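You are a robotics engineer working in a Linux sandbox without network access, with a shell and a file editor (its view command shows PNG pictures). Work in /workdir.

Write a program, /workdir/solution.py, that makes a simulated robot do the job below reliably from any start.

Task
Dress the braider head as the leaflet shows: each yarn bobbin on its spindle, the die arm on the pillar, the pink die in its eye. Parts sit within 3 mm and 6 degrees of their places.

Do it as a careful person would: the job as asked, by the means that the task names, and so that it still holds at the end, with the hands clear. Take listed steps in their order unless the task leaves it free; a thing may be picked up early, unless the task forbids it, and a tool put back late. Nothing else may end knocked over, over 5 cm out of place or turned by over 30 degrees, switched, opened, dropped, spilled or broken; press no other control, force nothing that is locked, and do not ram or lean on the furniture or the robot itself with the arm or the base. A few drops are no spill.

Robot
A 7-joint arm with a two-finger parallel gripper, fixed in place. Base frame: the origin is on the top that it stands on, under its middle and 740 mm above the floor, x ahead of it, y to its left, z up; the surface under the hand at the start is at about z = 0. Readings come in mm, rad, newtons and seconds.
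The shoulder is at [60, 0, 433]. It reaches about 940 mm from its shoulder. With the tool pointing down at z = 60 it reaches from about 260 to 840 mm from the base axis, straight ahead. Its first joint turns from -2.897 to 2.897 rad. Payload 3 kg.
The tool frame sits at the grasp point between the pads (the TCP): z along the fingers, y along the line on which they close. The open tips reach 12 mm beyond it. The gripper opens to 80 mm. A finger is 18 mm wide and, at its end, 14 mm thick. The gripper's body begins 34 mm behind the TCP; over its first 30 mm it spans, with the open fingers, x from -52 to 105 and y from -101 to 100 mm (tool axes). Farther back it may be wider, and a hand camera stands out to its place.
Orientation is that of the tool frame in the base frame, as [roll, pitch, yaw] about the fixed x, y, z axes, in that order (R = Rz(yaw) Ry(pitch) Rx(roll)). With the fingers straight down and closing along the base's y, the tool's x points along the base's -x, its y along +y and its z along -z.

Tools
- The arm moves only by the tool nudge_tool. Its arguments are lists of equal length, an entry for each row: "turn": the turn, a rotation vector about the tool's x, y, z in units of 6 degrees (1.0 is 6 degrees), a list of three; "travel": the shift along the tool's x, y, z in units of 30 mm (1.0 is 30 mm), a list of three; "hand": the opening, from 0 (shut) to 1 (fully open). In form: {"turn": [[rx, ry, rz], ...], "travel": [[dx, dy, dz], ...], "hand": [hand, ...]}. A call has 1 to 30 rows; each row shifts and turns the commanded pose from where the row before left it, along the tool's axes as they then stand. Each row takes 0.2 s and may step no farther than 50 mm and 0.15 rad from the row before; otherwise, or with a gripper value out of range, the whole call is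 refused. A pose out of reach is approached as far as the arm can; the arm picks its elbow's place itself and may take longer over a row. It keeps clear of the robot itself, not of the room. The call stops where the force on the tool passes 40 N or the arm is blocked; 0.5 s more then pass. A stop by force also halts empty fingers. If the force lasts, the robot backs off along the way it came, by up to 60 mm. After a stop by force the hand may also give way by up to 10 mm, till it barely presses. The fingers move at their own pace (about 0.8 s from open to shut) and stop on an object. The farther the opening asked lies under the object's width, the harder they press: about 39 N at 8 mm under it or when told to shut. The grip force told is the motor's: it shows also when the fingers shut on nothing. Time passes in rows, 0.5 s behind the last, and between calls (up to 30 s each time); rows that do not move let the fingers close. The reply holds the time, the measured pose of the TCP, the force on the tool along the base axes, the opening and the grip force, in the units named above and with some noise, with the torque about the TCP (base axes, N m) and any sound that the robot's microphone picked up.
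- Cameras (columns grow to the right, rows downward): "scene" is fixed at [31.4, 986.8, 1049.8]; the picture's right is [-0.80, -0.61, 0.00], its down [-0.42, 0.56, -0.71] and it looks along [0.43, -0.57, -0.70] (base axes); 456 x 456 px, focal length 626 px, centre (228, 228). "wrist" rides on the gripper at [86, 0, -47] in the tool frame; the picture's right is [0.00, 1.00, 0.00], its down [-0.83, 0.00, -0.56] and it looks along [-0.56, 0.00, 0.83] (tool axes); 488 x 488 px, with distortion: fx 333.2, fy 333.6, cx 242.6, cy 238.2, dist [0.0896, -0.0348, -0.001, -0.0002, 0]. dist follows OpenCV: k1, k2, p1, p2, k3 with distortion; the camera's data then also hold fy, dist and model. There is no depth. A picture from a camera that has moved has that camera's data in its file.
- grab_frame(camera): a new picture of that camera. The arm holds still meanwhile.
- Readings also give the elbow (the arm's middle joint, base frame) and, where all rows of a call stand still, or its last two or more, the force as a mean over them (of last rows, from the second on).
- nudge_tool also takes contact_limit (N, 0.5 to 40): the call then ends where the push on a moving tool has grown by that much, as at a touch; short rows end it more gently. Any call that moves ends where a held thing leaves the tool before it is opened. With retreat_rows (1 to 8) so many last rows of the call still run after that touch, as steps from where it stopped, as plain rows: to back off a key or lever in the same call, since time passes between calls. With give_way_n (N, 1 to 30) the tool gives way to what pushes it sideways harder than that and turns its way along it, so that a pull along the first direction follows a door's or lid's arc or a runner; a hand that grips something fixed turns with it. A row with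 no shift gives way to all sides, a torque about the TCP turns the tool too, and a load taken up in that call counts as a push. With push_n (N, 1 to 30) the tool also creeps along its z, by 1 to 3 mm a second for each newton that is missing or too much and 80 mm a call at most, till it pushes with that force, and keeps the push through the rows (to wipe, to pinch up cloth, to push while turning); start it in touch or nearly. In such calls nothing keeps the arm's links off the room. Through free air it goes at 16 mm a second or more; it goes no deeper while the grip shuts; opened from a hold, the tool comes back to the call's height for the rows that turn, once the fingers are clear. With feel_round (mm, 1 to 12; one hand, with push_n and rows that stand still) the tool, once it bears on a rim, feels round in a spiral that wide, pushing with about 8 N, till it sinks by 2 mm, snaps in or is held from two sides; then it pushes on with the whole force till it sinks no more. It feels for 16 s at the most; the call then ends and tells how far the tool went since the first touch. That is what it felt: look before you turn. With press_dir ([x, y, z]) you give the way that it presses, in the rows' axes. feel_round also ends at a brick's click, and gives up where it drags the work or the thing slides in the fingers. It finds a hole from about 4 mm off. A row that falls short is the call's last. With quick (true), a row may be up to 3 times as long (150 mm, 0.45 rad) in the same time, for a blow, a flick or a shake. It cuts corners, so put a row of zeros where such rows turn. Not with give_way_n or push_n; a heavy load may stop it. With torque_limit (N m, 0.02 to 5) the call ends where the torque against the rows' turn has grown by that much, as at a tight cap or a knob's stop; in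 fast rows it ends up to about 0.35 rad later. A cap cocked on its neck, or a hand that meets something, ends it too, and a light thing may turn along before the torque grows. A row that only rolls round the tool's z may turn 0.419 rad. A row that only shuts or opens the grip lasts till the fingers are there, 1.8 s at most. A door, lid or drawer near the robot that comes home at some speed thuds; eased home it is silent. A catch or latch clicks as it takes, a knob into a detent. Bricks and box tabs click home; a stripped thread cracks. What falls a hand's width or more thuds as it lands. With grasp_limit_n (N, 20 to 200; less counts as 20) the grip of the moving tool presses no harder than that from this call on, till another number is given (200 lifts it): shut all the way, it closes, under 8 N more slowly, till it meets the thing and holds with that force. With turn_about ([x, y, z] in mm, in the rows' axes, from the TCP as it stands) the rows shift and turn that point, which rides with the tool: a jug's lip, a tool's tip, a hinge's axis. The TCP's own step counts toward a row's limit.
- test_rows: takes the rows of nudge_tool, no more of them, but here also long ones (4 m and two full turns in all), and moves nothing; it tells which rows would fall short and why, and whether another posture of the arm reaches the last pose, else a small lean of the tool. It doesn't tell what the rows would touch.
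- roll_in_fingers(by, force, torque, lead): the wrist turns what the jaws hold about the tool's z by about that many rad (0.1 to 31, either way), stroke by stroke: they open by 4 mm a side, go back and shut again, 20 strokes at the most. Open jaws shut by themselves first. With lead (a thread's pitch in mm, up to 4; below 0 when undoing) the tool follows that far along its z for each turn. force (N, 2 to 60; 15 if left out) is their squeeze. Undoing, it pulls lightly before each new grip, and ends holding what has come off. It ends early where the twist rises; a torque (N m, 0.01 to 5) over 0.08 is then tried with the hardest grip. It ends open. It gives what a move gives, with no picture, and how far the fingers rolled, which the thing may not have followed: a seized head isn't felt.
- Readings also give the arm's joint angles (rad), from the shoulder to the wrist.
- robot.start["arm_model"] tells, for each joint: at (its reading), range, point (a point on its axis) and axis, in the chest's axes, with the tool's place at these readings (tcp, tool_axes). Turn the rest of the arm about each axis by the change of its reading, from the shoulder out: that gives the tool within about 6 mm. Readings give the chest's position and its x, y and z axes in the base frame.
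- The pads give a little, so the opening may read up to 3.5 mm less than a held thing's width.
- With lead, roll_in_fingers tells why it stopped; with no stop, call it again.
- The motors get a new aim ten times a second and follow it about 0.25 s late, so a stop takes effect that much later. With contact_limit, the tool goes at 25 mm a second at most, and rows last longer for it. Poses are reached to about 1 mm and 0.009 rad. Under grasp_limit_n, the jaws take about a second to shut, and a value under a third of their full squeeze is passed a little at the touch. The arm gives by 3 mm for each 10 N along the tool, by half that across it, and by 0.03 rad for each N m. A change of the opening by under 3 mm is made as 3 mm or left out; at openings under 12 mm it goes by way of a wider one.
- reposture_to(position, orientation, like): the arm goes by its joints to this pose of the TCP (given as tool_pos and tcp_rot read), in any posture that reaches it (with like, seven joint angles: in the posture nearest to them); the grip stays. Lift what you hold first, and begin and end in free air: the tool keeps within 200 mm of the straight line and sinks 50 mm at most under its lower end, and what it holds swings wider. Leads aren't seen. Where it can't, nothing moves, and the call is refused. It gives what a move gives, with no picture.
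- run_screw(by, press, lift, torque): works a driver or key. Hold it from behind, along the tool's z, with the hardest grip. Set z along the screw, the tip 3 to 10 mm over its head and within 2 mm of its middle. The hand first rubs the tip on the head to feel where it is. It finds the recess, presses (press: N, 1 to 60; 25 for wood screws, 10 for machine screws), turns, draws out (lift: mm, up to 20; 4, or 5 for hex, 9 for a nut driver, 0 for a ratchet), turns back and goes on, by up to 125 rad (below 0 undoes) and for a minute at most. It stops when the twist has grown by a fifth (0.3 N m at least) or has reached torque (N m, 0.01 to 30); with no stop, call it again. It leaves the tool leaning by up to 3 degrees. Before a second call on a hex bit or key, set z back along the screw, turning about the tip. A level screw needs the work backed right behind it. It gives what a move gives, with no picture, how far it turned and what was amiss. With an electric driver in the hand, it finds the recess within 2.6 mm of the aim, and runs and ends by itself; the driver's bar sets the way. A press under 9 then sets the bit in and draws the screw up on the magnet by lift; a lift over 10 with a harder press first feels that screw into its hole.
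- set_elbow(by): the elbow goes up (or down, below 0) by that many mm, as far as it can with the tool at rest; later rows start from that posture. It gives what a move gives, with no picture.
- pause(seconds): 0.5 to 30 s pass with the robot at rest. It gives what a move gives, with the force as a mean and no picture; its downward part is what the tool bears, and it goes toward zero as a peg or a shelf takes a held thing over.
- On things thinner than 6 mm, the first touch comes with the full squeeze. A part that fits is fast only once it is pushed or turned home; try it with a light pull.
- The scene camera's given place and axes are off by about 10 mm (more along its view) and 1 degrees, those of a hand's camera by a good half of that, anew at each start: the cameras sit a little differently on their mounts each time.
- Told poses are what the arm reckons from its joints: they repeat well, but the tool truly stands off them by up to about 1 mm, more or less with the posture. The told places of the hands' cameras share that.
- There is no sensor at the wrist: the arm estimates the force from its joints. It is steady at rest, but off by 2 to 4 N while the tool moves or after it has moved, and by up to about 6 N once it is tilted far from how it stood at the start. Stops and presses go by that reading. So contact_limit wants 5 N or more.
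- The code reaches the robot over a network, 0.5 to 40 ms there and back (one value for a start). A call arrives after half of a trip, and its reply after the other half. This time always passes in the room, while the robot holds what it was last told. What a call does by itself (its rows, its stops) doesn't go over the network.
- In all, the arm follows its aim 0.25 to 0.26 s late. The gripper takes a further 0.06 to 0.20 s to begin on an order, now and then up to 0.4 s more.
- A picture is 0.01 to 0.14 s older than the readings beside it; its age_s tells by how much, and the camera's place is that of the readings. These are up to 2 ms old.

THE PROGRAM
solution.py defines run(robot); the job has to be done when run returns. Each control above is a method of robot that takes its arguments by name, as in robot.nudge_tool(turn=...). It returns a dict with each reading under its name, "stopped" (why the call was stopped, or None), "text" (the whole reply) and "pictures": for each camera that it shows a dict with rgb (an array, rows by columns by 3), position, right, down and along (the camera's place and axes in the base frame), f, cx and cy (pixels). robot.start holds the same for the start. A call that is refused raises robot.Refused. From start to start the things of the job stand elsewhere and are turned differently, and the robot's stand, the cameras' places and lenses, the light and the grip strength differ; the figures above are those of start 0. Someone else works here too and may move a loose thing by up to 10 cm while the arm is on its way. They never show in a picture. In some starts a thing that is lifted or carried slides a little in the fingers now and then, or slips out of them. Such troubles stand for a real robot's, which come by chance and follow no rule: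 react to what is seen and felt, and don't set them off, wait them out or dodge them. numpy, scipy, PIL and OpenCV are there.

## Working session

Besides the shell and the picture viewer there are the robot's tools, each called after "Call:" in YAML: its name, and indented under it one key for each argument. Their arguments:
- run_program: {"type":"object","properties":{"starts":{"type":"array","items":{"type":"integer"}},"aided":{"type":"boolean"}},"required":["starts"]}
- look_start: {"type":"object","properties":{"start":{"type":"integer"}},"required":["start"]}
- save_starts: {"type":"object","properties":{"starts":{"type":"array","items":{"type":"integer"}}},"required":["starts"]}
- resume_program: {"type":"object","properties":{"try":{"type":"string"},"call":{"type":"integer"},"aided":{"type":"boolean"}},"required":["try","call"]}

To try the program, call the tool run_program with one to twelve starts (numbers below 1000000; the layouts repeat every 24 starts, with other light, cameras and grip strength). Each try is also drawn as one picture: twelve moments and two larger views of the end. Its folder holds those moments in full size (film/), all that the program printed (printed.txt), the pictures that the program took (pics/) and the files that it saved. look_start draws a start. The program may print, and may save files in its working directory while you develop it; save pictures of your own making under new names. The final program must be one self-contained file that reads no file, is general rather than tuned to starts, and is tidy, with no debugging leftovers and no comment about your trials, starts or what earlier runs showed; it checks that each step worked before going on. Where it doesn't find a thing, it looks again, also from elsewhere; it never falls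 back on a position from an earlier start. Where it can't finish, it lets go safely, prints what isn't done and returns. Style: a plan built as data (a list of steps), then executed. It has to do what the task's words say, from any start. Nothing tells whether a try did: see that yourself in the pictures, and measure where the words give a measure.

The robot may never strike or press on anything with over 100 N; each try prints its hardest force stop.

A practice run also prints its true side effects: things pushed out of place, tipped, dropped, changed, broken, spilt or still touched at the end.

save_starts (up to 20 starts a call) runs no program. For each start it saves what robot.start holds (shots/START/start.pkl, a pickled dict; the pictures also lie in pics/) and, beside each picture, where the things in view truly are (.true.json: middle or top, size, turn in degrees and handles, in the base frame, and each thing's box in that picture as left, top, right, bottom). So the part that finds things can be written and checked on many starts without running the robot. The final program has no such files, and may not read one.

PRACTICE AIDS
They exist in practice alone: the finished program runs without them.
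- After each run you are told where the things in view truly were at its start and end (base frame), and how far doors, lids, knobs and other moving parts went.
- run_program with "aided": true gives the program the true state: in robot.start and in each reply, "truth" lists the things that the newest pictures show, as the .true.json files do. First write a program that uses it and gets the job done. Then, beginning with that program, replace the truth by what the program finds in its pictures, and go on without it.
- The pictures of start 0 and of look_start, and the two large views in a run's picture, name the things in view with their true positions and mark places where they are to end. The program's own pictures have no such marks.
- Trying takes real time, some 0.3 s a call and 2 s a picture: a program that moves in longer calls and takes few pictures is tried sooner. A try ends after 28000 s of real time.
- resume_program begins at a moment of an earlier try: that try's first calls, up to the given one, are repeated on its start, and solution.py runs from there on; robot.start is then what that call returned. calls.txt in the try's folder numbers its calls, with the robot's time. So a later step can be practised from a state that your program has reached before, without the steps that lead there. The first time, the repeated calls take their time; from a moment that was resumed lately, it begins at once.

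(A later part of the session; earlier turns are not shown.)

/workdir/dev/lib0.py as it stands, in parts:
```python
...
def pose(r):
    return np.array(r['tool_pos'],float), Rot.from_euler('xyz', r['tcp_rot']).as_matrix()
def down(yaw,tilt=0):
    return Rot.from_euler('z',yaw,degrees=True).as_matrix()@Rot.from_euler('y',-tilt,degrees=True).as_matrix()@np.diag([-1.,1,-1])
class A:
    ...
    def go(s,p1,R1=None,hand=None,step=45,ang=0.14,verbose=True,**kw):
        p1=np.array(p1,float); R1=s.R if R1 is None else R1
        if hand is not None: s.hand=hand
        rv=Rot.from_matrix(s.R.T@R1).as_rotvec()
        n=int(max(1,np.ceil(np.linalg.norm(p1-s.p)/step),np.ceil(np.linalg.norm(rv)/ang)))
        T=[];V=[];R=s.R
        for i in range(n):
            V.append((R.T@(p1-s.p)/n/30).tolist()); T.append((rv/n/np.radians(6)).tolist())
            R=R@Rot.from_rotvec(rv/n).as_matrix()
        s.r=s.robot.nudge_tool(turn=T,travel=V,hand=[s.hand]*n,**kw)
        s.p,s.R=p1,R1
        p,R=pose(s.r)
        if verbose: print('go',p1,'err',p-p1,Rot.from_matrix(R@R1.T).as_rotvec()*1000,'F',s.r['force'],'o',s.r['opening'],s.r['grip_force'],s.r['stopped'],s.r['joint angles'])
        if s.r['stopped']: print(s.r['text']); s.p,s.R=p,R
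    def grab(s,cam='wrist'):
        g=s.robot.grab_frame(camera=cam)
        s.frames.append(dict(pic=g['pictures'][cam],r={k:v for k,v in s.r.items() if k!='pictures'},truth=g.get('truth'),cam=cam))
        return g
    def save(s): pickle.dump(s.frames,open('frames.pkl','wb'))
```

View /tmp/a.png

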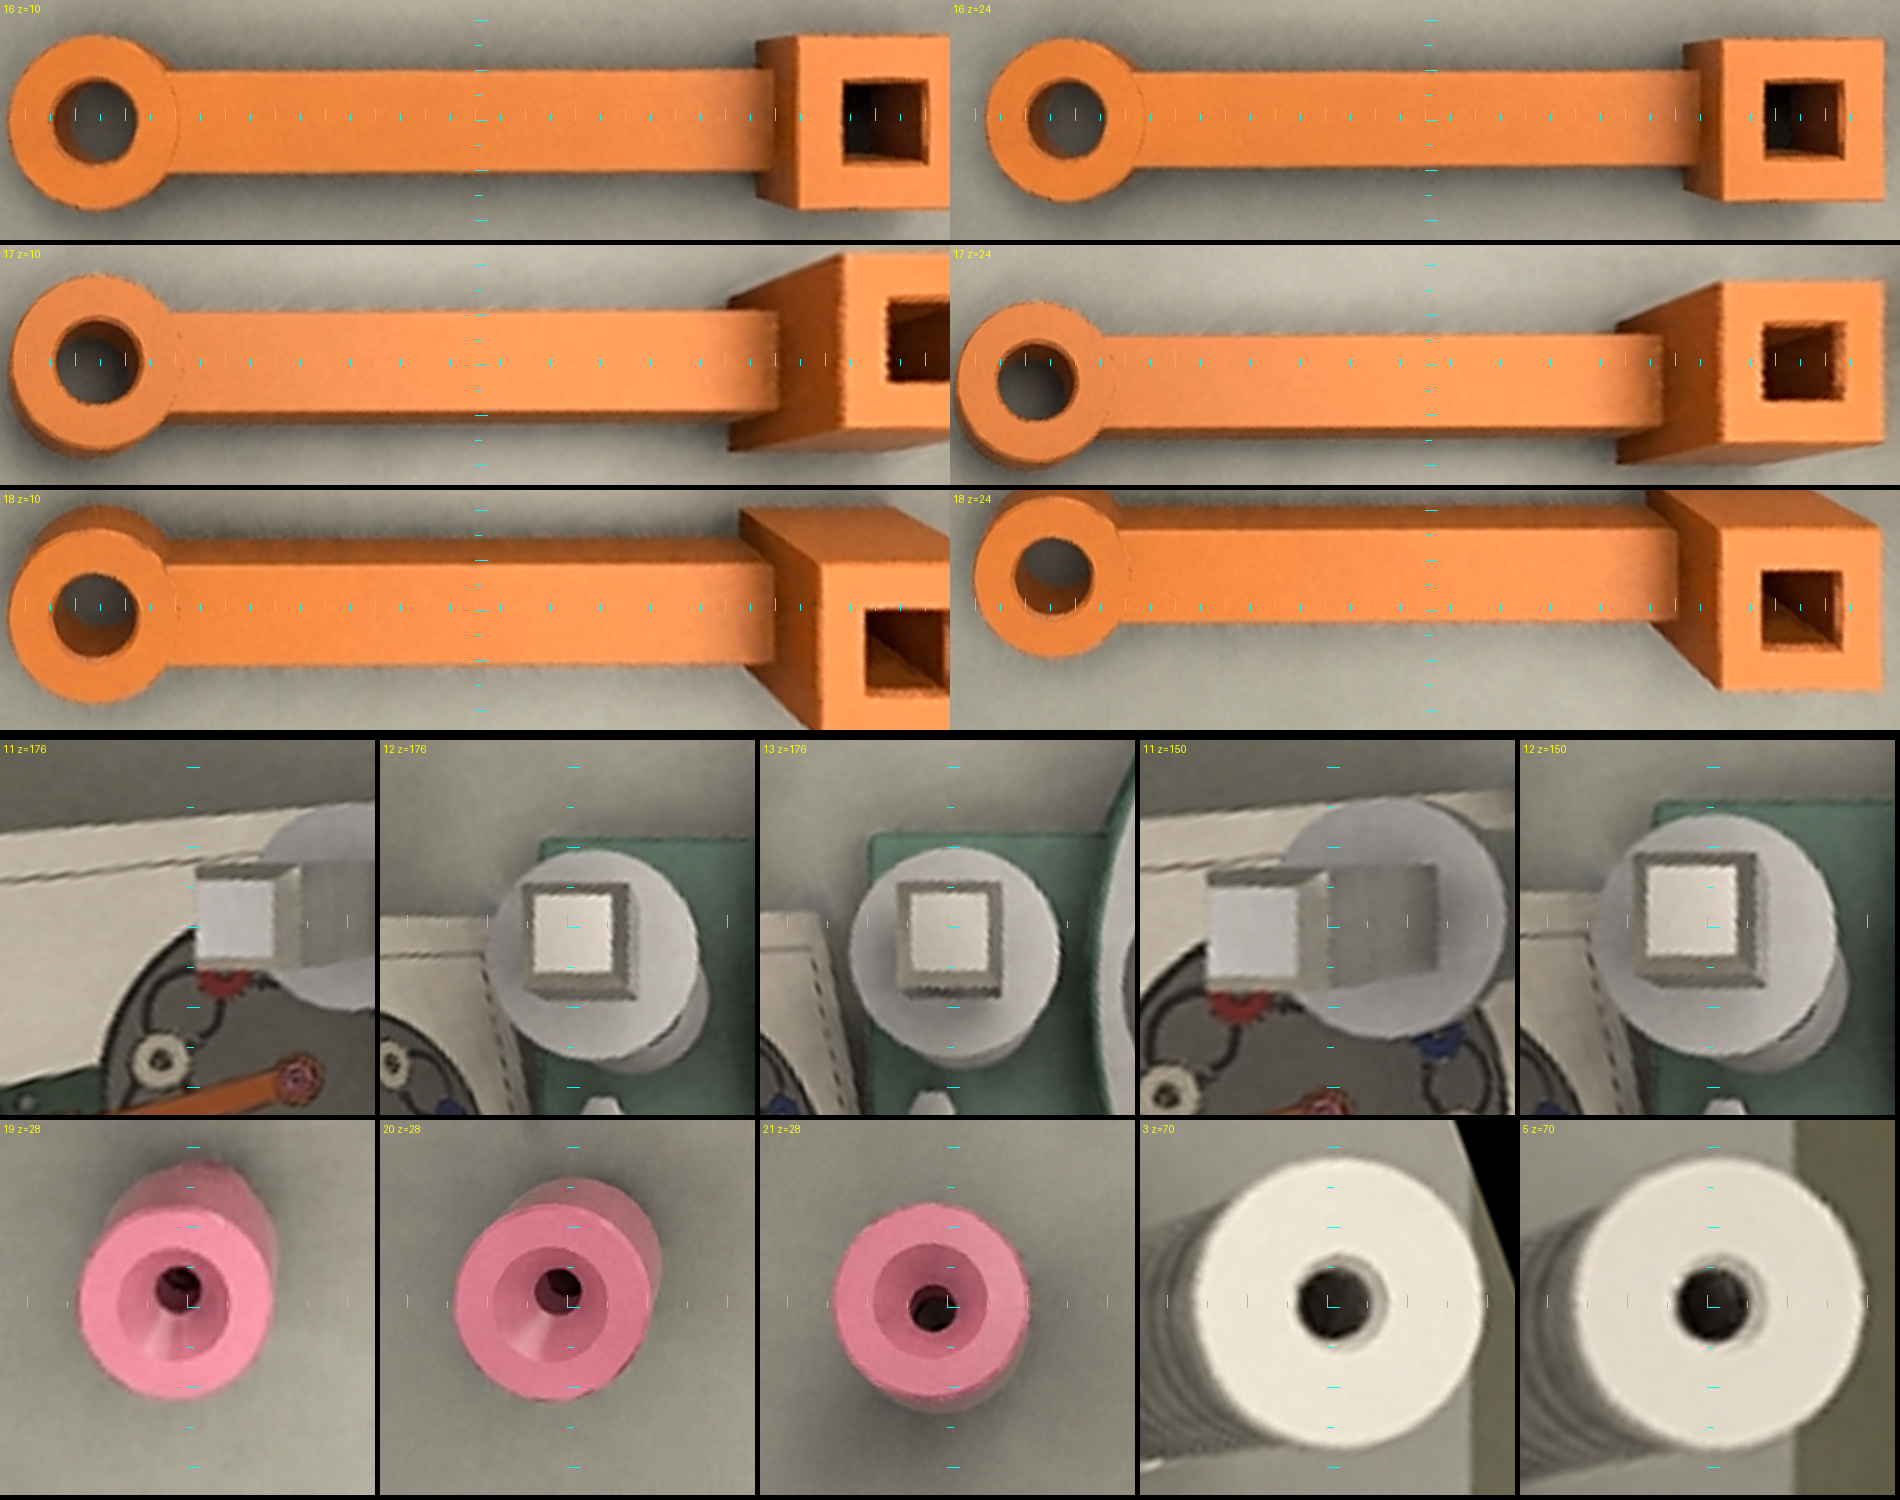

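```bash
cd /workdir; sed -i "s/if verbose: print('go',p1,/if verbose: log('go',p1,/; s/if s.r\['stopped'\]: print(s.r\['text'\]); s.p,s.R=p,R/if s.r['stopped']: log(s.r['text']); s.p,s.R=p,R/; s/,s.r\['joint angles'\])/)/" dev/lib0.py
cat >> dev/lib0.py <<'EOF'
def log(*a): print(*a,file=open('log.txt','a'))
EOF
cat dev/lib0.py > solution.py; cat >> solution.py <<'EOF'
def run(robot):
    a=A(robot)
    H=np.array([210.7,-459.6])
    def sp(k):
        t=np.radians(180-22.5-45*k); return H+88*np.array([np.cos(t),np.sin(t)]),np.degrees(t)
    def hold(n=3,hand=None,**kw):
        if hand is not None: a.hand=hand
        a.r=robot.nudge_tool(turn=[[0,0,0]]*n,travel=[[0,0,0]]*n,hand=[a.hand]*n,**kw); log('hold',a.r['tool_pos'],a.r['force'],a.r['opening'],a.r['grip_force'],a.r['stopped'],a.r.get('sound'))
    a.go([250,-350,400],down(-60))
    for y in (-30,30,120): 
        a.go([400,-150,420],down(y,0)); a.grab('scene')
    a.go([400,-150,450],down(30,60)); a.grab('scene')
    a.go([400,-150,450],down(-50,40)); a.grab('scene')
    a.go([400,-150,300],down(-50,0))
    for B,k,off in [((376,-437),2,0),((378,-311),3,2.5),((380,-210),5,5)]:
        a.go([*B,200],down(-60),hand=.7); a.go([*B,110]); hold(); a.grab()
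        a.go([*B,48],step=15); hold(); a.grab()
        hold(1,0,grasp_limit_n=40); hold(); a.grab()
        a.go([*B,200],step=25); S,t=sp(k); S=S+[off,0]
        a.go([*S,200],down([-70,-70,-70][0] if k!=2 else -100)); hold(); a.grab()
        a.go([*S,180]); hold(); a.grab()
        a.go([*S,90],step=5,contact_limit=8); hold(); a.grab()
        if a.p[2]>110:
            r=robot.nudge_tool(turn=[[0,0,0]]*10,travel=[[0,0,0]]*10,hand=[0]*10,push_n=6,feel_round=6); log(r['text']); a.r=r; a.p,a.R=pose(r)
            a.go([*a.p[:2],90],step=5,contact_limit=8); hold()
        hold(1,.6); a.go([*a.p[:2],200],step=20); hold(); a.grab()
    # arm
    C=np.array([240,-168.]);u=np.array([np.cos(np.radians(-24)),np.sin(np.radians(-24))])
    G=C+u*30
    a.go([*G,200],down(-24),hand=.6); a.go([*G,70]); hold(); a.grab()
    a.go([*G,14],step=10,contact_limit=10); hold(1,0); hold(); a.grab()
    a.go([*G,260],step=25); hold(); a.grab()
    P=H+[-148+44.5,0]
    a.go([250,-330,260],down(60)); a.go([*P,260],down(180)); hold(); a.grab()
    a.go([*P,200]); hold(); a.grab()
    a.go([*P,145],step=5,contact_limit=8); hold(); a.grab(); 
    hold(1,.5); a.go([*P,230],step=20); hold(); a.grab()
    a.go([*H,260],down(90)); a.go([89,-272,260],down(-30)); a.go([89,-272,260],down(-110)); 
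    a.go([89,-272,70],hand=.55); hold(); a.grab(); a.go([89,-272,24],step=10); hold(1,0); hold(); a.grab()
    a.go([89,-272,220],step=25); a.go([*H,220],down(-90)); hold(); a.grab()
    a.go([*H,190]); hold(); a.grab()
    a.go([*H,155],step=5,contact_limit=8); hold(); a.grab()
    hold(1,.5); a.go([*H,230],step=20); hold(); a.grab()
    a.save()
EOF
```

```text
(no output)
```

Call:
run_program:
  starts: [1]
  aided: true

```text
start 1: the program ran to its end; ended at 170 s after 136 calls; force stops 1, the hardest at 40 N; side effects: none; picture: runs/006_start1/film.png
truly, at the start (base frame, mm): yarn bobbin middle [285.0, -726.0, 35.0], turned -52.0 degrees; yarn bobbin middle [293.0, -632.0, 35.0], turned 44.0 degrees; yarn bobbin middle [378.0, -311.0, 35.0], turned 82.0 degrees; yarn bobbin middle [403.0, -580.0, 35.0], turned -47.0 degrees; yarn bobbin middle [380.0, -210.0, 35.0], turned 53.0 degrees; yarn bobbin middle [377.0, -784.0, 35.0], turned 140.0 degrees; yarn bobbin middle [201.0, -770.0, 35.0], turned -129.0 degrees; yarn bobbin middle [376.0, -437.0, 35.0], turned -26.0 degrees; die arm middle [240.0, -168.0, 12.0], turned -114.0 degrees; braiding die middle [89.0, -272.0, 14.0], turned 143.0 degrees; braider leaflet middle [-25.0, -664.0, 133.0], turned 101.0 degrees
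truly, at the end (base frame, mm): yarn bobbin middle [285.0, -726.0, 35.0], turned -52.0 degrees; yarn bobbin middle [293.0, -632.0, 35.0], turned 44.0 degrees; yarn bobbin middle [293.0, -426.0, 81.0], turned 158.0 degrees; yarn bobbin middle [403.0, -580.0, 35.0], turned -47.0 degrees; yarn bobbin middle [337.0, -343.0, 18.0], turned 155.0 degrees; yarn bobbin middle [377.0, -784.0, 35.0], turned 140.0 degrees; yarn bobbin middle [201.0, -770.0, 35.0], turned -129.0 degrees; yarn bobbin middle [373.0, -440.0, 35.0], turned -27.0 degrees; die arm middle [240.0, -168.0, 12.0], turned -114.0 degrees
```

```bash
cd /workdir; grep -v -E '^(t:|tool_pos|tcp_rot|force|moment|opening|grip_force|joint|elbow|chest)' runs/006_start1/log.txt | sed -E 's/\] \[[^]]*\] F/] F/' | cut -c1-250 | tail -n +8; python -c "
import pickle
from PIL import Image,ImageDraw
F=pickle.load(open('runs/006_start1/frames.pkl','rb'));print(len(F))
W=Image.new('RGB',(325*6,325*6))
for i,f in enumerate(F[5:41]):
    I=Image.fromarray(f['pic']['rgb']).resize((325,325));ImageDraw.Draw(I).text((3,3),str(i+5),fill='yellow');W.paste(I,(325*(i%6),325*(i//6)))
W.save('/tmp/a.png')"
```

```text
go [ 376. -437.  200.] err [-0.1  0.2 -0.2] F [-1.0, 1.0, -0.6] o 56.1 0.0 None
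go [ 376. -437.  110.] err [-0.4  0.8 -0.5] F [-1.1, 0.1, -2.3] o 56.1 0.1 None
hold [375.5, -436.7, 109.3] [-1.0, -0.1, -2.6] 56.1 0.0 None None
go [ 376. -437.   48.] err [-0.2  0.4 33.6] F [-0.3, 0.3, -0.9] o 56.1 0.0 stopped in row 4: the force on the tool passed its limit at 40 N (the readings are from after the stop); the commanded pose is now the measured one
stops so far: 1, the hardest at 40 N
stopped in row 4: the force on the tool passed its limit at 40 N (the readings are from after the stop); the commanded pose is now the measured one
hold [375.9, -436.4, 81.8] [-0.7, 0.3, -0.6] 56.1 0.0 None None
hold [375.8, -436.4, 81.7] [-1.2, 0.1, -0.9] 33.7 30.0 None None
hold [375.8, -436.4, 81.7] [-1.3, 0.2, -1.0] 33.7 30.2 None None
go [ 376. -437.  200.] err [ -0.1   0.7 -88.1] F [-0.3, 0.6, -1.3] o 0.0 23.4 stopped in row 2: the held thing left the tool; the commanded pose is now the measured one
stops so far: 1, the hardest at 40 N
stopped in row 2: the held thing left the tool; the commanded pose is now the measured one
go [ 244.376 -378.299  200.   ] err [-0.676  0.499  0.2  ] F [-0.1, 0.4, -2.1] o 0.0 23.3 None
hold [244.1, -378.2, 199.9] [-0.3, 0.4, -1.9] 0.0 23.8 None None
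go [ 244.376 -378.299  180.   ] err [-0.076 -0.301 -0.1  ] F [-1.2, 1.3, -1.2] o 0.0 23.7 None
hold [244.4, -378.3, 180.1] [-1.1, 1.2, -1.3] 0.0 23.5 None None
go [ 244.376 -378.299   90.   ] err [ 0.424  0.199 45.5  ] F [-0.5, 0.4, -1.9] o 0.0 23.6 stopped in row 11: the force on the tool changed by as much as was asked; the commanded pose now lies on the row's line, as far along as the tool got
stops so far: 1, the hardest at 40 N
stopped in row 11: the force on the tool changed by as much as was asked; the commanded pose now lies on the row's line, as far along as the tool got
hold [244.7, -378.1, 135.5] [-0.8, 0.5, -2.1] 0.0 23.8 None None
mean force: [-0.54, 0.23, 5.09]
the tool went since the first touch: [3.3, 7.5, 0.0]
stops so far: 1, the hardest at 40 N
go [ 248.1 -370.7   90. ] err [ 1.   0.  45.5] F [-1.8, 0.8, 0.9] o 0.0 23.8 stopped in row 2: the force on the tool changed by as much as was asked; the commanded pose now lies on the row's line, as far along as the tool got
stops so far: 1, the hardest at 40 N
stopped in row 2: the force on the tool changed by as much as was asked; the commanded pose now lies on the row's line, as far along as the tool got
hold [250.2, -371.2, 135.6] [-2.0, -0.2, -1.7] 0.0 23.3 None None
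hold [250.2, -371.2, 135.6] [-2.3, -0.1, -1.7] 47.9 0.1 None None
go [ 249.1 -370.7  200. ] err [ 1.4 -0.4 -0.1] F [-2.1, 0.5, -1.7] o 47.9 0.2 None
hold [250.4, -371.2, 199.7] [-2.0, 0.3, -1.7] 47.9 0.0 None None
go [ 378. -311.  200.] err [ 1.  -0.8 -0.3] F [-1.0, 0.3, -3.3] o 56.1 0.0 None
go [ 378. -311.  110.] err [ 1.5 -1.  -0.2] F [-1.0, 1.0, -1.9] o 56.1 0.1 None
hold [379.6, -311.9, 109.9] [-1.1, 1.2, -2.0] 56.1 0.1 None None
go [ 378. -311.   48.] err [ 1.1 -1.3 -0.3] F [-0.1, -0.6, -1.0] o 56.1 0.1 None
hold [379.2, -312.1, 48.0] [-0.1, -0.5, -1.0] 56.1 0.2 None None
hold [379.2, -312.1, 48.0] [-0.1, -0.6, -1.0] 34.7 30.3 None None
hold [379.2, -312.1, 48.0] [0.1, -0.7, -1.0] 34.7 29.8 None None
go [ 378. -311.  200.] err [ 1.6 -0.6  0.2] F [-1.0, -1.6, -2.0] o 34.7 30.0 None
go [ 294.501 -425.924  200.   ] err [ 1.399 -0.876 -0.1  ] F [-1.0, -0.4, -2.3] o 34.7 29.8 None
hold [295.9, -426.7, 199.7] [-1.0, -0.2, -2.3] 34.7 29.9 None None
go [ 294.501 -425.924  180.   ] err [ 1.199 -0.976  0.   ] F [-0.2, 0.1, -1.3] o 34.7 30.3 None
hold [295.7, -426.9, 179.9] [-0.1, 0.1, -1.5] 34.7 29.3 None None
go [ 294.501 -425.924   90.   ] err [-0.201 -1.976  3.9  ] F [-1.8, -3.7, 0.1] o 34.7 29.8 stopped in row 18: the force on the tool changed by as much as was asked; the commanded pose now lies on the row's line, as far along as the tool got
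stops so far: 1, the hardest at 40 N
stopped in row 18: the force on the tool changed by as much as was asked; the commanded pose now lies on the row's line, as far along as the tool got
hold [294.4, -427.9, 93.9] [-3.5, -3.5, -0.2] 34.7 29.9 None None
hold [294.5, -427.9, 93.8] [-0.3, -0.7, -0.5] 47.6 0.0 None None
go [ 294.3 -427.9  200. ] err [ 1.3  0.9 -0.1] F [-1.0, 0.1, -0.9] o 47.6 0.1 None
hold [295.6, -427.2, 199.7] [-1.0, 0.3, -0.8] 47.6 0.1 None None
go [ 380. -210.  200.] err [1.8 0.5 0.6] F [-0.8, 0.7, -1.5] o 55.8 0.1 None
go [ 380. -210.  110.] err [1.7 0.6 0.1] F [0.0, 1.0, -0.2] o 55.8 0.0 None
hold [381.6, -209.4, 110.1] [0.2, 1.1, -0.7] 55.8 0.0 None None
go [ 380. -210.   48.] err [1.3 0.8 0. ] F [0.3, 0.6, 0.3] o 55.8 0.1 None
hold [381.3, -209.1, 48.3] [0.4, 0.6, 0.2] 55.8 0.1 None None
hold [381.3, -209.2, 48.3] [0.3, 0.6, 0.4] 34.7 30.0 None None
hold [381.3, -209.2, 48.3] [0.3, 0.6, 0.4] 34.7 29.7 None None
go [ 380. -210.  200.] err [0.9 0.5 0. ] F [-0.3, 0.7, -1.6] o 34.7 29.1 None
go [ 249.376 -540.901  200.   ] err [ 41.624 102.901  -0.3  ] F [-2.5, 0.6, -1.4] o 0.0 22.1 stopped in row 6: the held thing left the tool; the commanded pose is now the measured one
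stops so far: 1, the hardest at 40 N
stopped in row 6: the held thing left the tool; the commanded pose is now the measured one
hold [291.2, -438.0, 199.7] [-2.0, 1.0, -1.8] 0.0 22.3 None None
go [ 249.376 -540.901  180.   ] err [33.524 81.801 15.2  ] F [0.5, -0.4, -1.6] o 0.0 22.0 None
hold [282.8, -459.1, 195.3] [0.5, -0.3, -1.6] 0.0 22.5 None None
go [ 249.376 -540.901   90.   ] err [33.224 83.401 20.5  ] F [-1.5, -1.3, -2.0] o 0.0 22.1 None
hold [282.6, -457.5, 110.6] [-1.5, -1.3, -1.9] 0.0 22.2 None None
hold [283.6, -458.0, 111.1] [1.0, -5.7, -2.6] 48.3 0.9 None None
go [ 249.376 -540.901  200.   ] err [32.624 85.101 20.8  ] F [-1.0, 1.0, -1.1] o 47.9 0.0 None
hold [282.2, -455.9, 220.7] [-1.2, 1.2, -1.7] 47.9 0.0 None None
go [ 267.406 -180.202  200.   ] err [33.594 84.602 18.8  ] F [0.0, 1.1, -0.1] o 47.9 0.1 None
go [ 267.406 -180.202   70.   ] err [32.994 84.102 19.   ] F [-0.6, -1.7, -0.8] o 47.9 0.1 None
hold [300.3, -96.4, 88.4] [-1.2, -1.1, -0.6] 47.9 0.1 None None
go [ 267.406 -180.202   14.   ] err [32.694 83.902 19.4  ] F [-0.5, 0.6, -0.4] o 47.9 0.1 None
hold [300.0, -96.4, 33.4] [-0.4, 0.6, -0.4] 0.0 21.9 None None
hold [300.0, -96.4, 33.4] [-0.4, 0.6, -0.4] 0.0 22.0 None None
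go [ 267.406 -180.202  260.   ] err [32.694 85.302 18.8  ] F [0.5, 0.2, -1.6] o 0.0 21.3 None
hold [300.2, -94.9, 279.5] [0.4, 0.6, -1.6] 0.0 21.7 None None
go [ 250. -330.  260.] err [33.8 84.7 19.8] F [-1.2, 0.4, -2.1] o 0.0 21.5 None
go [ 107.2 -459.6  260. ] err [33.9 84.3 19.9] F [-0.6, 0.4, -1.3] o 0.0 22.0 None
hold [140.8, -375.1, 280.6] [-0.5, 0.5, -1.3] 0.0 21.9 None None
go [ 107.2 -459.6  200. ] err [34.1 84.3 21.1] F [-0.3, 0.2, -1.2] o 0.0 21.6 None
hold [141.2, -375.2, 221.3] [-0.3, 0.2, -1.3] 0.0 21.7 None None
go [ 107.2 -459.6  145. ] err [33.6 84.3 20.7] F [0.6, 0.6, -1.1] o 0.0 21.8 None
hold [140.9, -375.3, 165.8] [0.6, 0.7, -1.0] 0.0 21.8 None None
hold [140.9, -375.3, 165.8] [0.7, 0.6, -1.0] 40.1 0.2 None None
go [ 107.2 -459.6  230. ] err [34.  85.1 20.7] F [0.7, 1.2, -1.6] o 40.1 0.0 None
hold [141.2, -374.6, 250.4] [0.7, 1.1, -1.6] 40.1 0.1 None None
go [ 210.7 -459.6  260. ] err [34.  84.4 21. ] F [0.5, 0.0, -0.2] o 40.1 0.1 None
go [  89. -272.  260.] err [62.9 38.6 20. ] F [-0.5, 0.5, -0.4] o 40.1 0.0 None
go [  89. -272.  260.] err [63.2 38.4 20.8] F [-0.3, -0.6, -0.6] o 40.1 0.1 None
go [  89. -272.   70.] err [ 63.7  37.5 201.7] F [-1.1, 0.4, -0.1] o 43.9 0.0 None
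hold [152.7, -234.5, 271.7] [-1.1, 0.6, -0.1] 43.9 0.1 None None
go [  89. -272.   24.] err [ 64.6  35.4 229.4] F [-1.3, 1.2, -0.2] o 43.9 0.1 None
hold [153.6, -236.6, 253.4] [-1.4, 1.2, -0.3] 0.0 23.7 None None
hold [153.6, -236.6, 253.4] [-1.4, 1.1, -0.3] 0.0 23.3 None None
go [  89. -272.  220.] err [ 65.2  33.8 229.5] F [-1.8, 0.2, -2.1] o 0.0 23.2 None
go [ 210.7 -459.6  220. ] err [140.1 112.5 227.4] F [-1.2, -1.0, -1.0] o 0.0 23.1 None
hold [350.5, -347.0, 447.5] [-1.3, -0.5, -1.1] 0.0 23.1 None None
go [ 210.7 -459.6  190. ] err [139.5 112.5 226.9] F [-1.8, 0.2, 0.2] o 0.0 23.1 None
hold [350.1, -347.0, 417.3] [-1.9, 0.2, 0.0] 0.0 23.6 None None
go [ 210.7 -459.6  155. ] err [138.9 113.4 227.1] F [-1.4, 0.5, -0.6] o 0.0 24.1 None
hold [349.6, -346.2, 382.2] [-1.6, 0.5, -0.4] 0.0 23.1 None None
hold [349.6, -346.2, 382.2] [-1.5, 0.5, -0.4] 40.1 0.2 None None
go [ 210.7 -459.6  230. ] err [139.5 112.8 227.3] F [-2.4, 0.7, -1.2] o 40.1 0.0 None
hold [350.1, -346.8, 456.9] [-2.3, 0.7, -1.2] 40.1 0.1 None None
39
```

View /tmp/a.png

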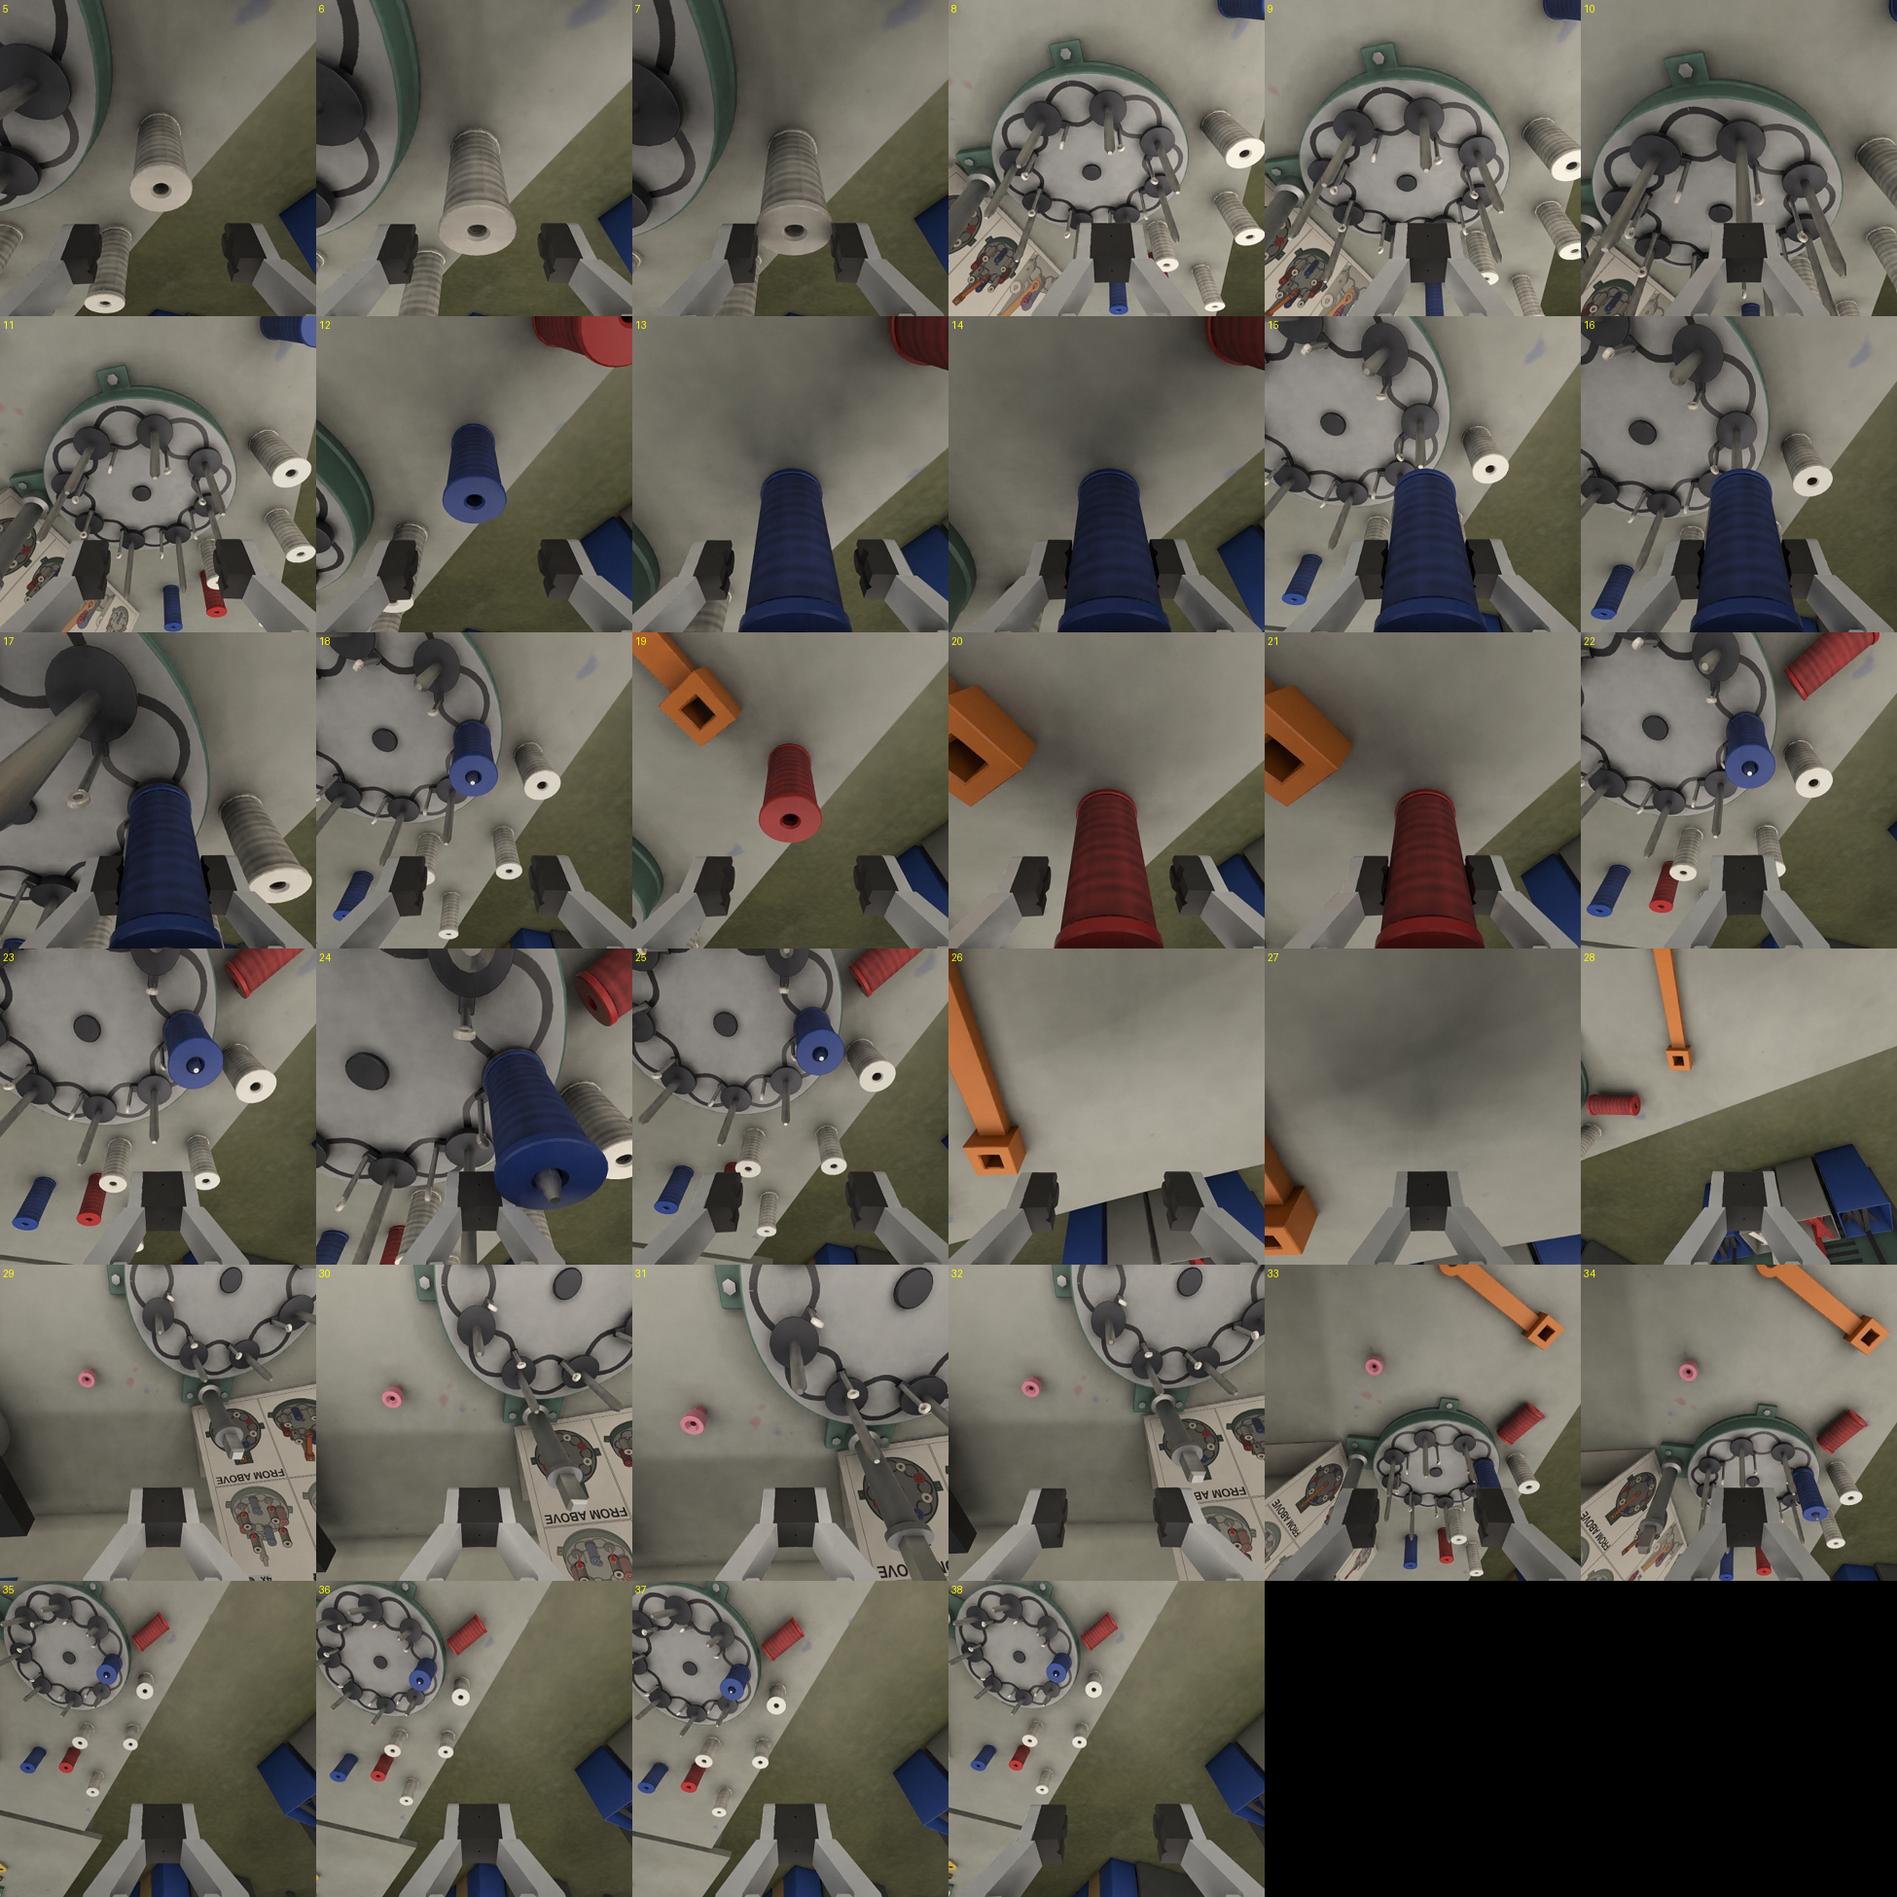

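```bash
cd /workdir; sed -n '78,86p' runs/006_start1/calls.txt; cat > /tmp/t.py <<'EOF'
import sys; sys.path.insert(0,'dev')
from geo import *
from PIL import Image,ImageDraw
F=pickle.load(open('runs/006_start1/frames.pkl','rb'))
W=Image.new('RGB',(1920,1280))
for i in range(5):
    W.paste(Image.fromarray(F[i]['pic']['rgb']).resize((640,640),Image.BICUBIC),(640*(i%3),640*(i//3)))
W.save('/tmp/a.png')
EOF
python /tmp/t.py
```

```text
78 99.0 s nudge_tool
79 100.1 s nudge_tool
80 100.1 s grab_frame
81 104.2 s nudge_tool
82 105.3 s nudge_tool
83 105.3 s grab_frame
84 106.4 s nudge_tool
85 108.1 s nudge_tool
86 109.2 s nudge_tool
```

View /tmp/a.png

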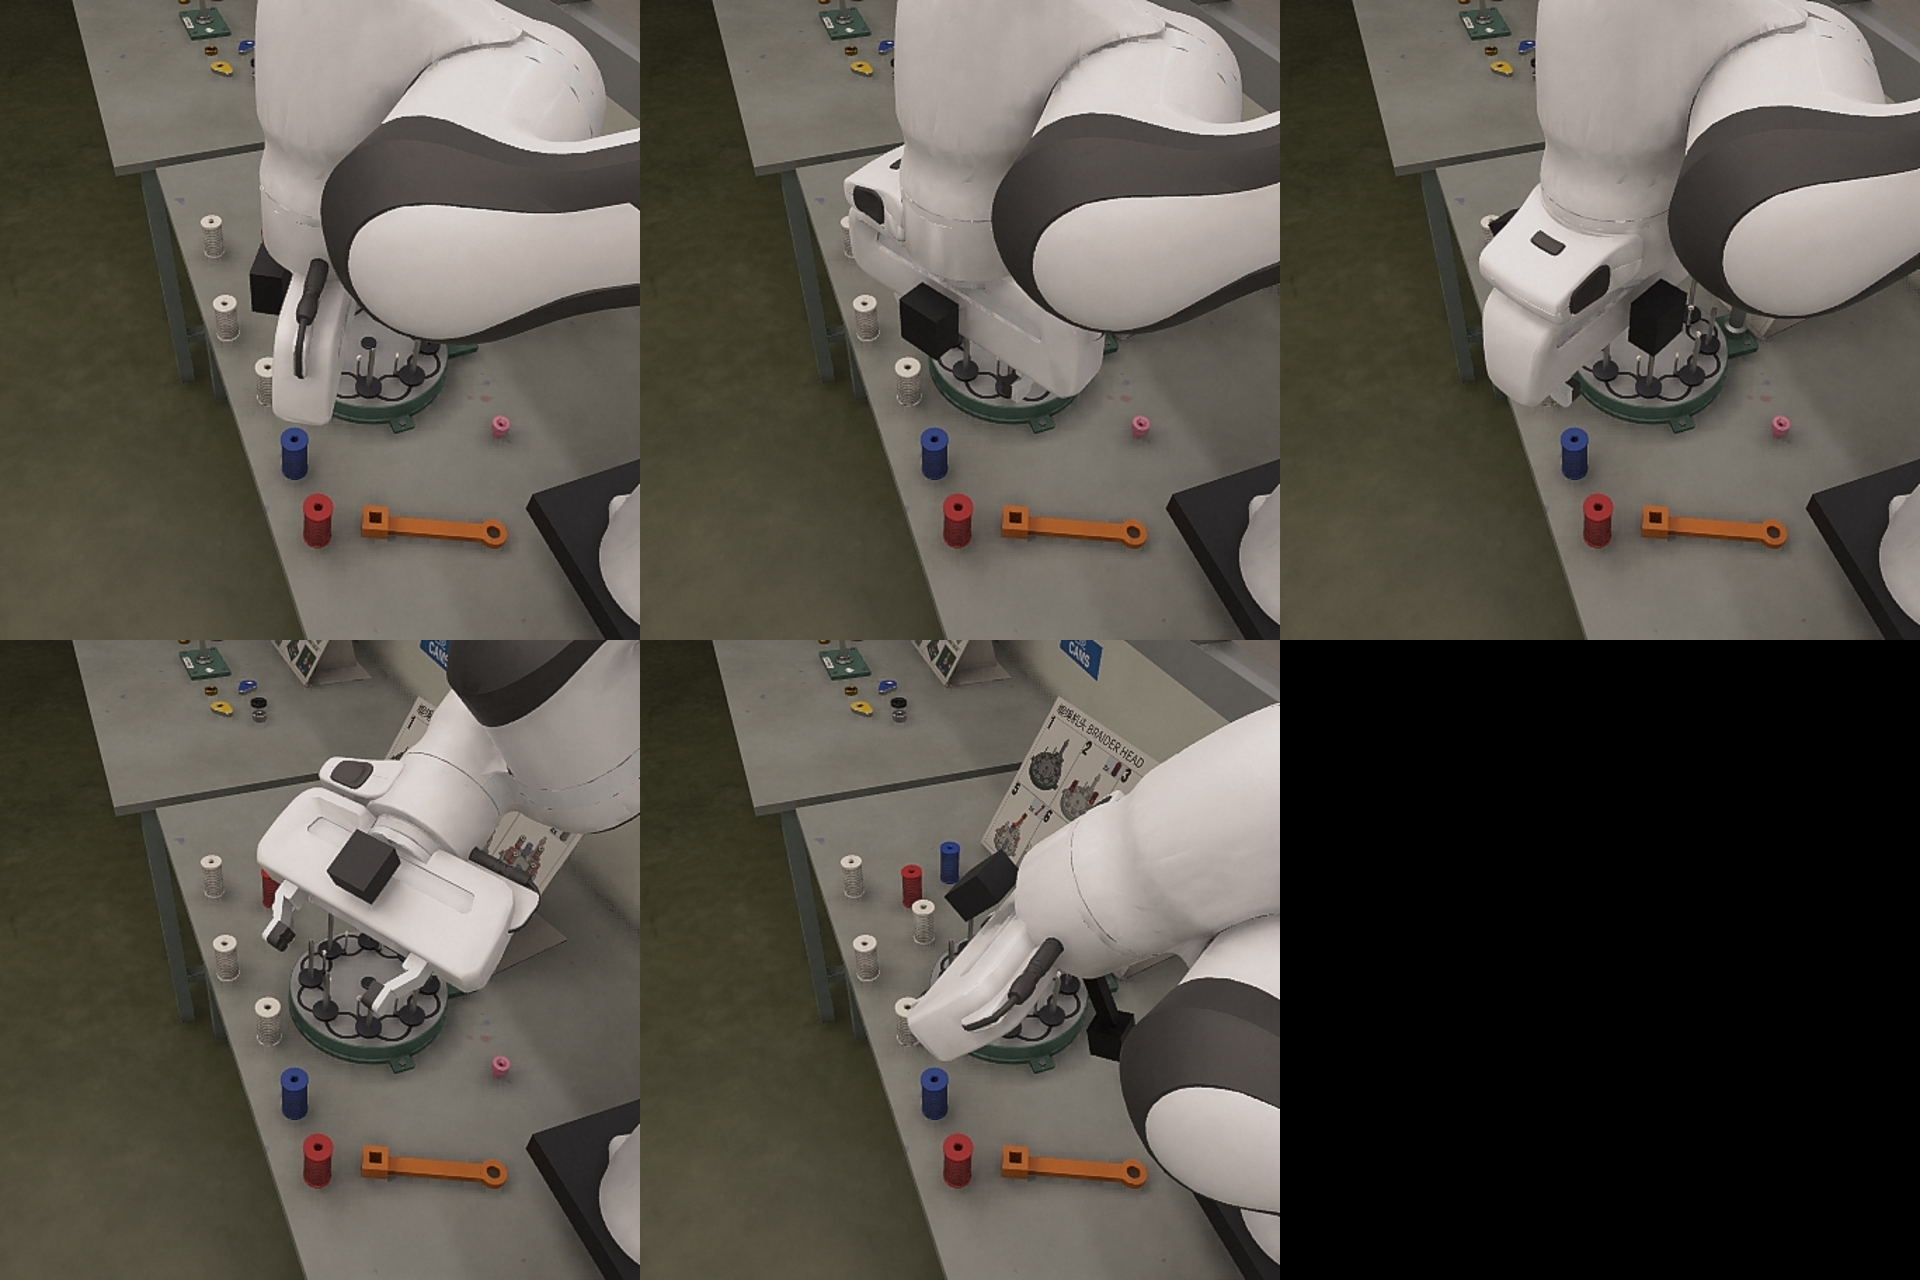

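```bash
cd /workdir; cat dev/lib0.py > solution.py; cat >> solution.py <<'EOF'
def extra(r): return [l for l in r['text'].split('\n') if not l.startswith(('t:','tcp_rot','force','moment','opening','grip_force','chest','elbow'))]
def run(robot):
    a=A(robot)
    if robot.start['t']>1:
        print(list(robot.start), extra(robot.start))
        a.hand=0
        for p in ([249,-540,180],[249,-540,220]):
            a.go(p); print(extra(a.r)); a.p,a.R=pose(a.r)
        a.go([250,-350,260]);a.go([89,-272,260],down(-30)); a.go([89,-272,260],down(-110)); print(extra(a.r))
        a.go([89,-272,70],hand=.55); print(extra(a.r))
        a.p,a.R=pose(a.r); a.go([300,-350,300],down(-60)); print(extra(a.r))
        r=robot.set_elbow(by=150); print(extra(r))
        a.p,a.R=pose(r)
        T=lambda p,R: print(robot.test_rows(turn=[(Rot.from_matrix(a.R.T@R).as_rotvec()/np.radians(6)).tolist()],travel=[(a.R.T@(np.array(p)-a.p)/30).tolist()],hand=[1])['text'])
        T([300,-800,60],down(-60)); T([230,-50,20],down(-20)); T([300,-350,300],down(150));T([200,0,20],down(0))
        return
    c=robot.start['pictures']['scene']; P=c['position']+c['along']*520+c['down']*60
    a.go([a.p[0],a.p[1],450])
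    R0=np.array([-c['right'],np.cross(c['down'],-c['right']),c['down']]).T
    cur=Rot.from_matrix(R0.T@a.R).as_euler('zyx')[0]
    k0=int(round(cur/(np.pi/2)))
    for k in (0,-1,0,1,2):
        a.go(P,R0@Rot.from_euler('z',(k0+k)*np.pi/2).as_matrix(),hand=.6); a.p,a.R=pose(a.r); a.go(a.p); a.grab('scene')
    a.save()
EOF
grep -n nudge runs/006_start1/calls.txt | awk '$2>80 && $2<95' | head -20
```

```text
60:60 81.1 s nudge_tool
61:61 82.8 s nudge_tool
62:62 83.9 s nudge_tool
64:64 85.9 s nudge_tool
65:65 86.8 s nudge_tool
66:66 87.9 s nudge_tool
68:68 89.4 s nudge_tool
69:69 90.5 s nudge_tool
71:71 92.1 s nudge_tool
72:72 93.2 s nudge_tool
```

Call:
run_program:
  starts: [6]
  aided: true

```text
start 6: the program ran to its end; ended at 19 s after 16 calls; force stops 0; side effects: none; picture: runs/007_start6/film.png
truly, at the start (base frame, mm): yarn bobbin middle [599.0, 336.0, 35.0], turned 117.0 degrees; yarn bobbin middle [806.0, 259.0, 35.0], turned 13.0 degrees; yarn bobbin middle [358.0, 76.0, 35.0], turned 1.0 degrees; yarn bobbin middle [836.0, 338.0, 35.0], turned -171.0 degrees; yarn bobbin middle [295.0, 170.0, 35.0], turned 101.0 degrees; yarn bobbin middle [652.0, 154.0, 35.0], turned 135.0 degrees; yarn bobbin middle [707.0, 353.0, 35.0], turned -22.0 degrees; yarn bobbin middle [308.0, 255.0, 35.0], turned -7.0 degrees; die arm middle [390.0, 377.0, 12.0], turned -65.0 degrees; braiding die middle [256.0, 308.0, 14.0], turned -7.0 degrees
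truly, at the end (base frame, mm): yarn bobbin middle [599.0, 336.0, 35.0], turned 117.0 degrees; yarn bobbin middle [806.0, 259.0, 35.0], turned 13.0 degrees; yarn bobbin middle [836.0, 338.0, 35.0], turned -171.0 degrees; yarn bobbin middle [652.0, 154.0, 35.0], turned 135.0 degrees; yarn bobbin middle [707.0, 353.0, 35.0], turned -22.0 degrees; yarn bobbin middle [308.0, 255.0, 35.0], turned -7.0 degrees; die arm middle [390.0, 377.0, 12.0], turned -65.0 degrees; braiding die middle [256.0, 308.0, 14.0], turned -7.0 degrees
```

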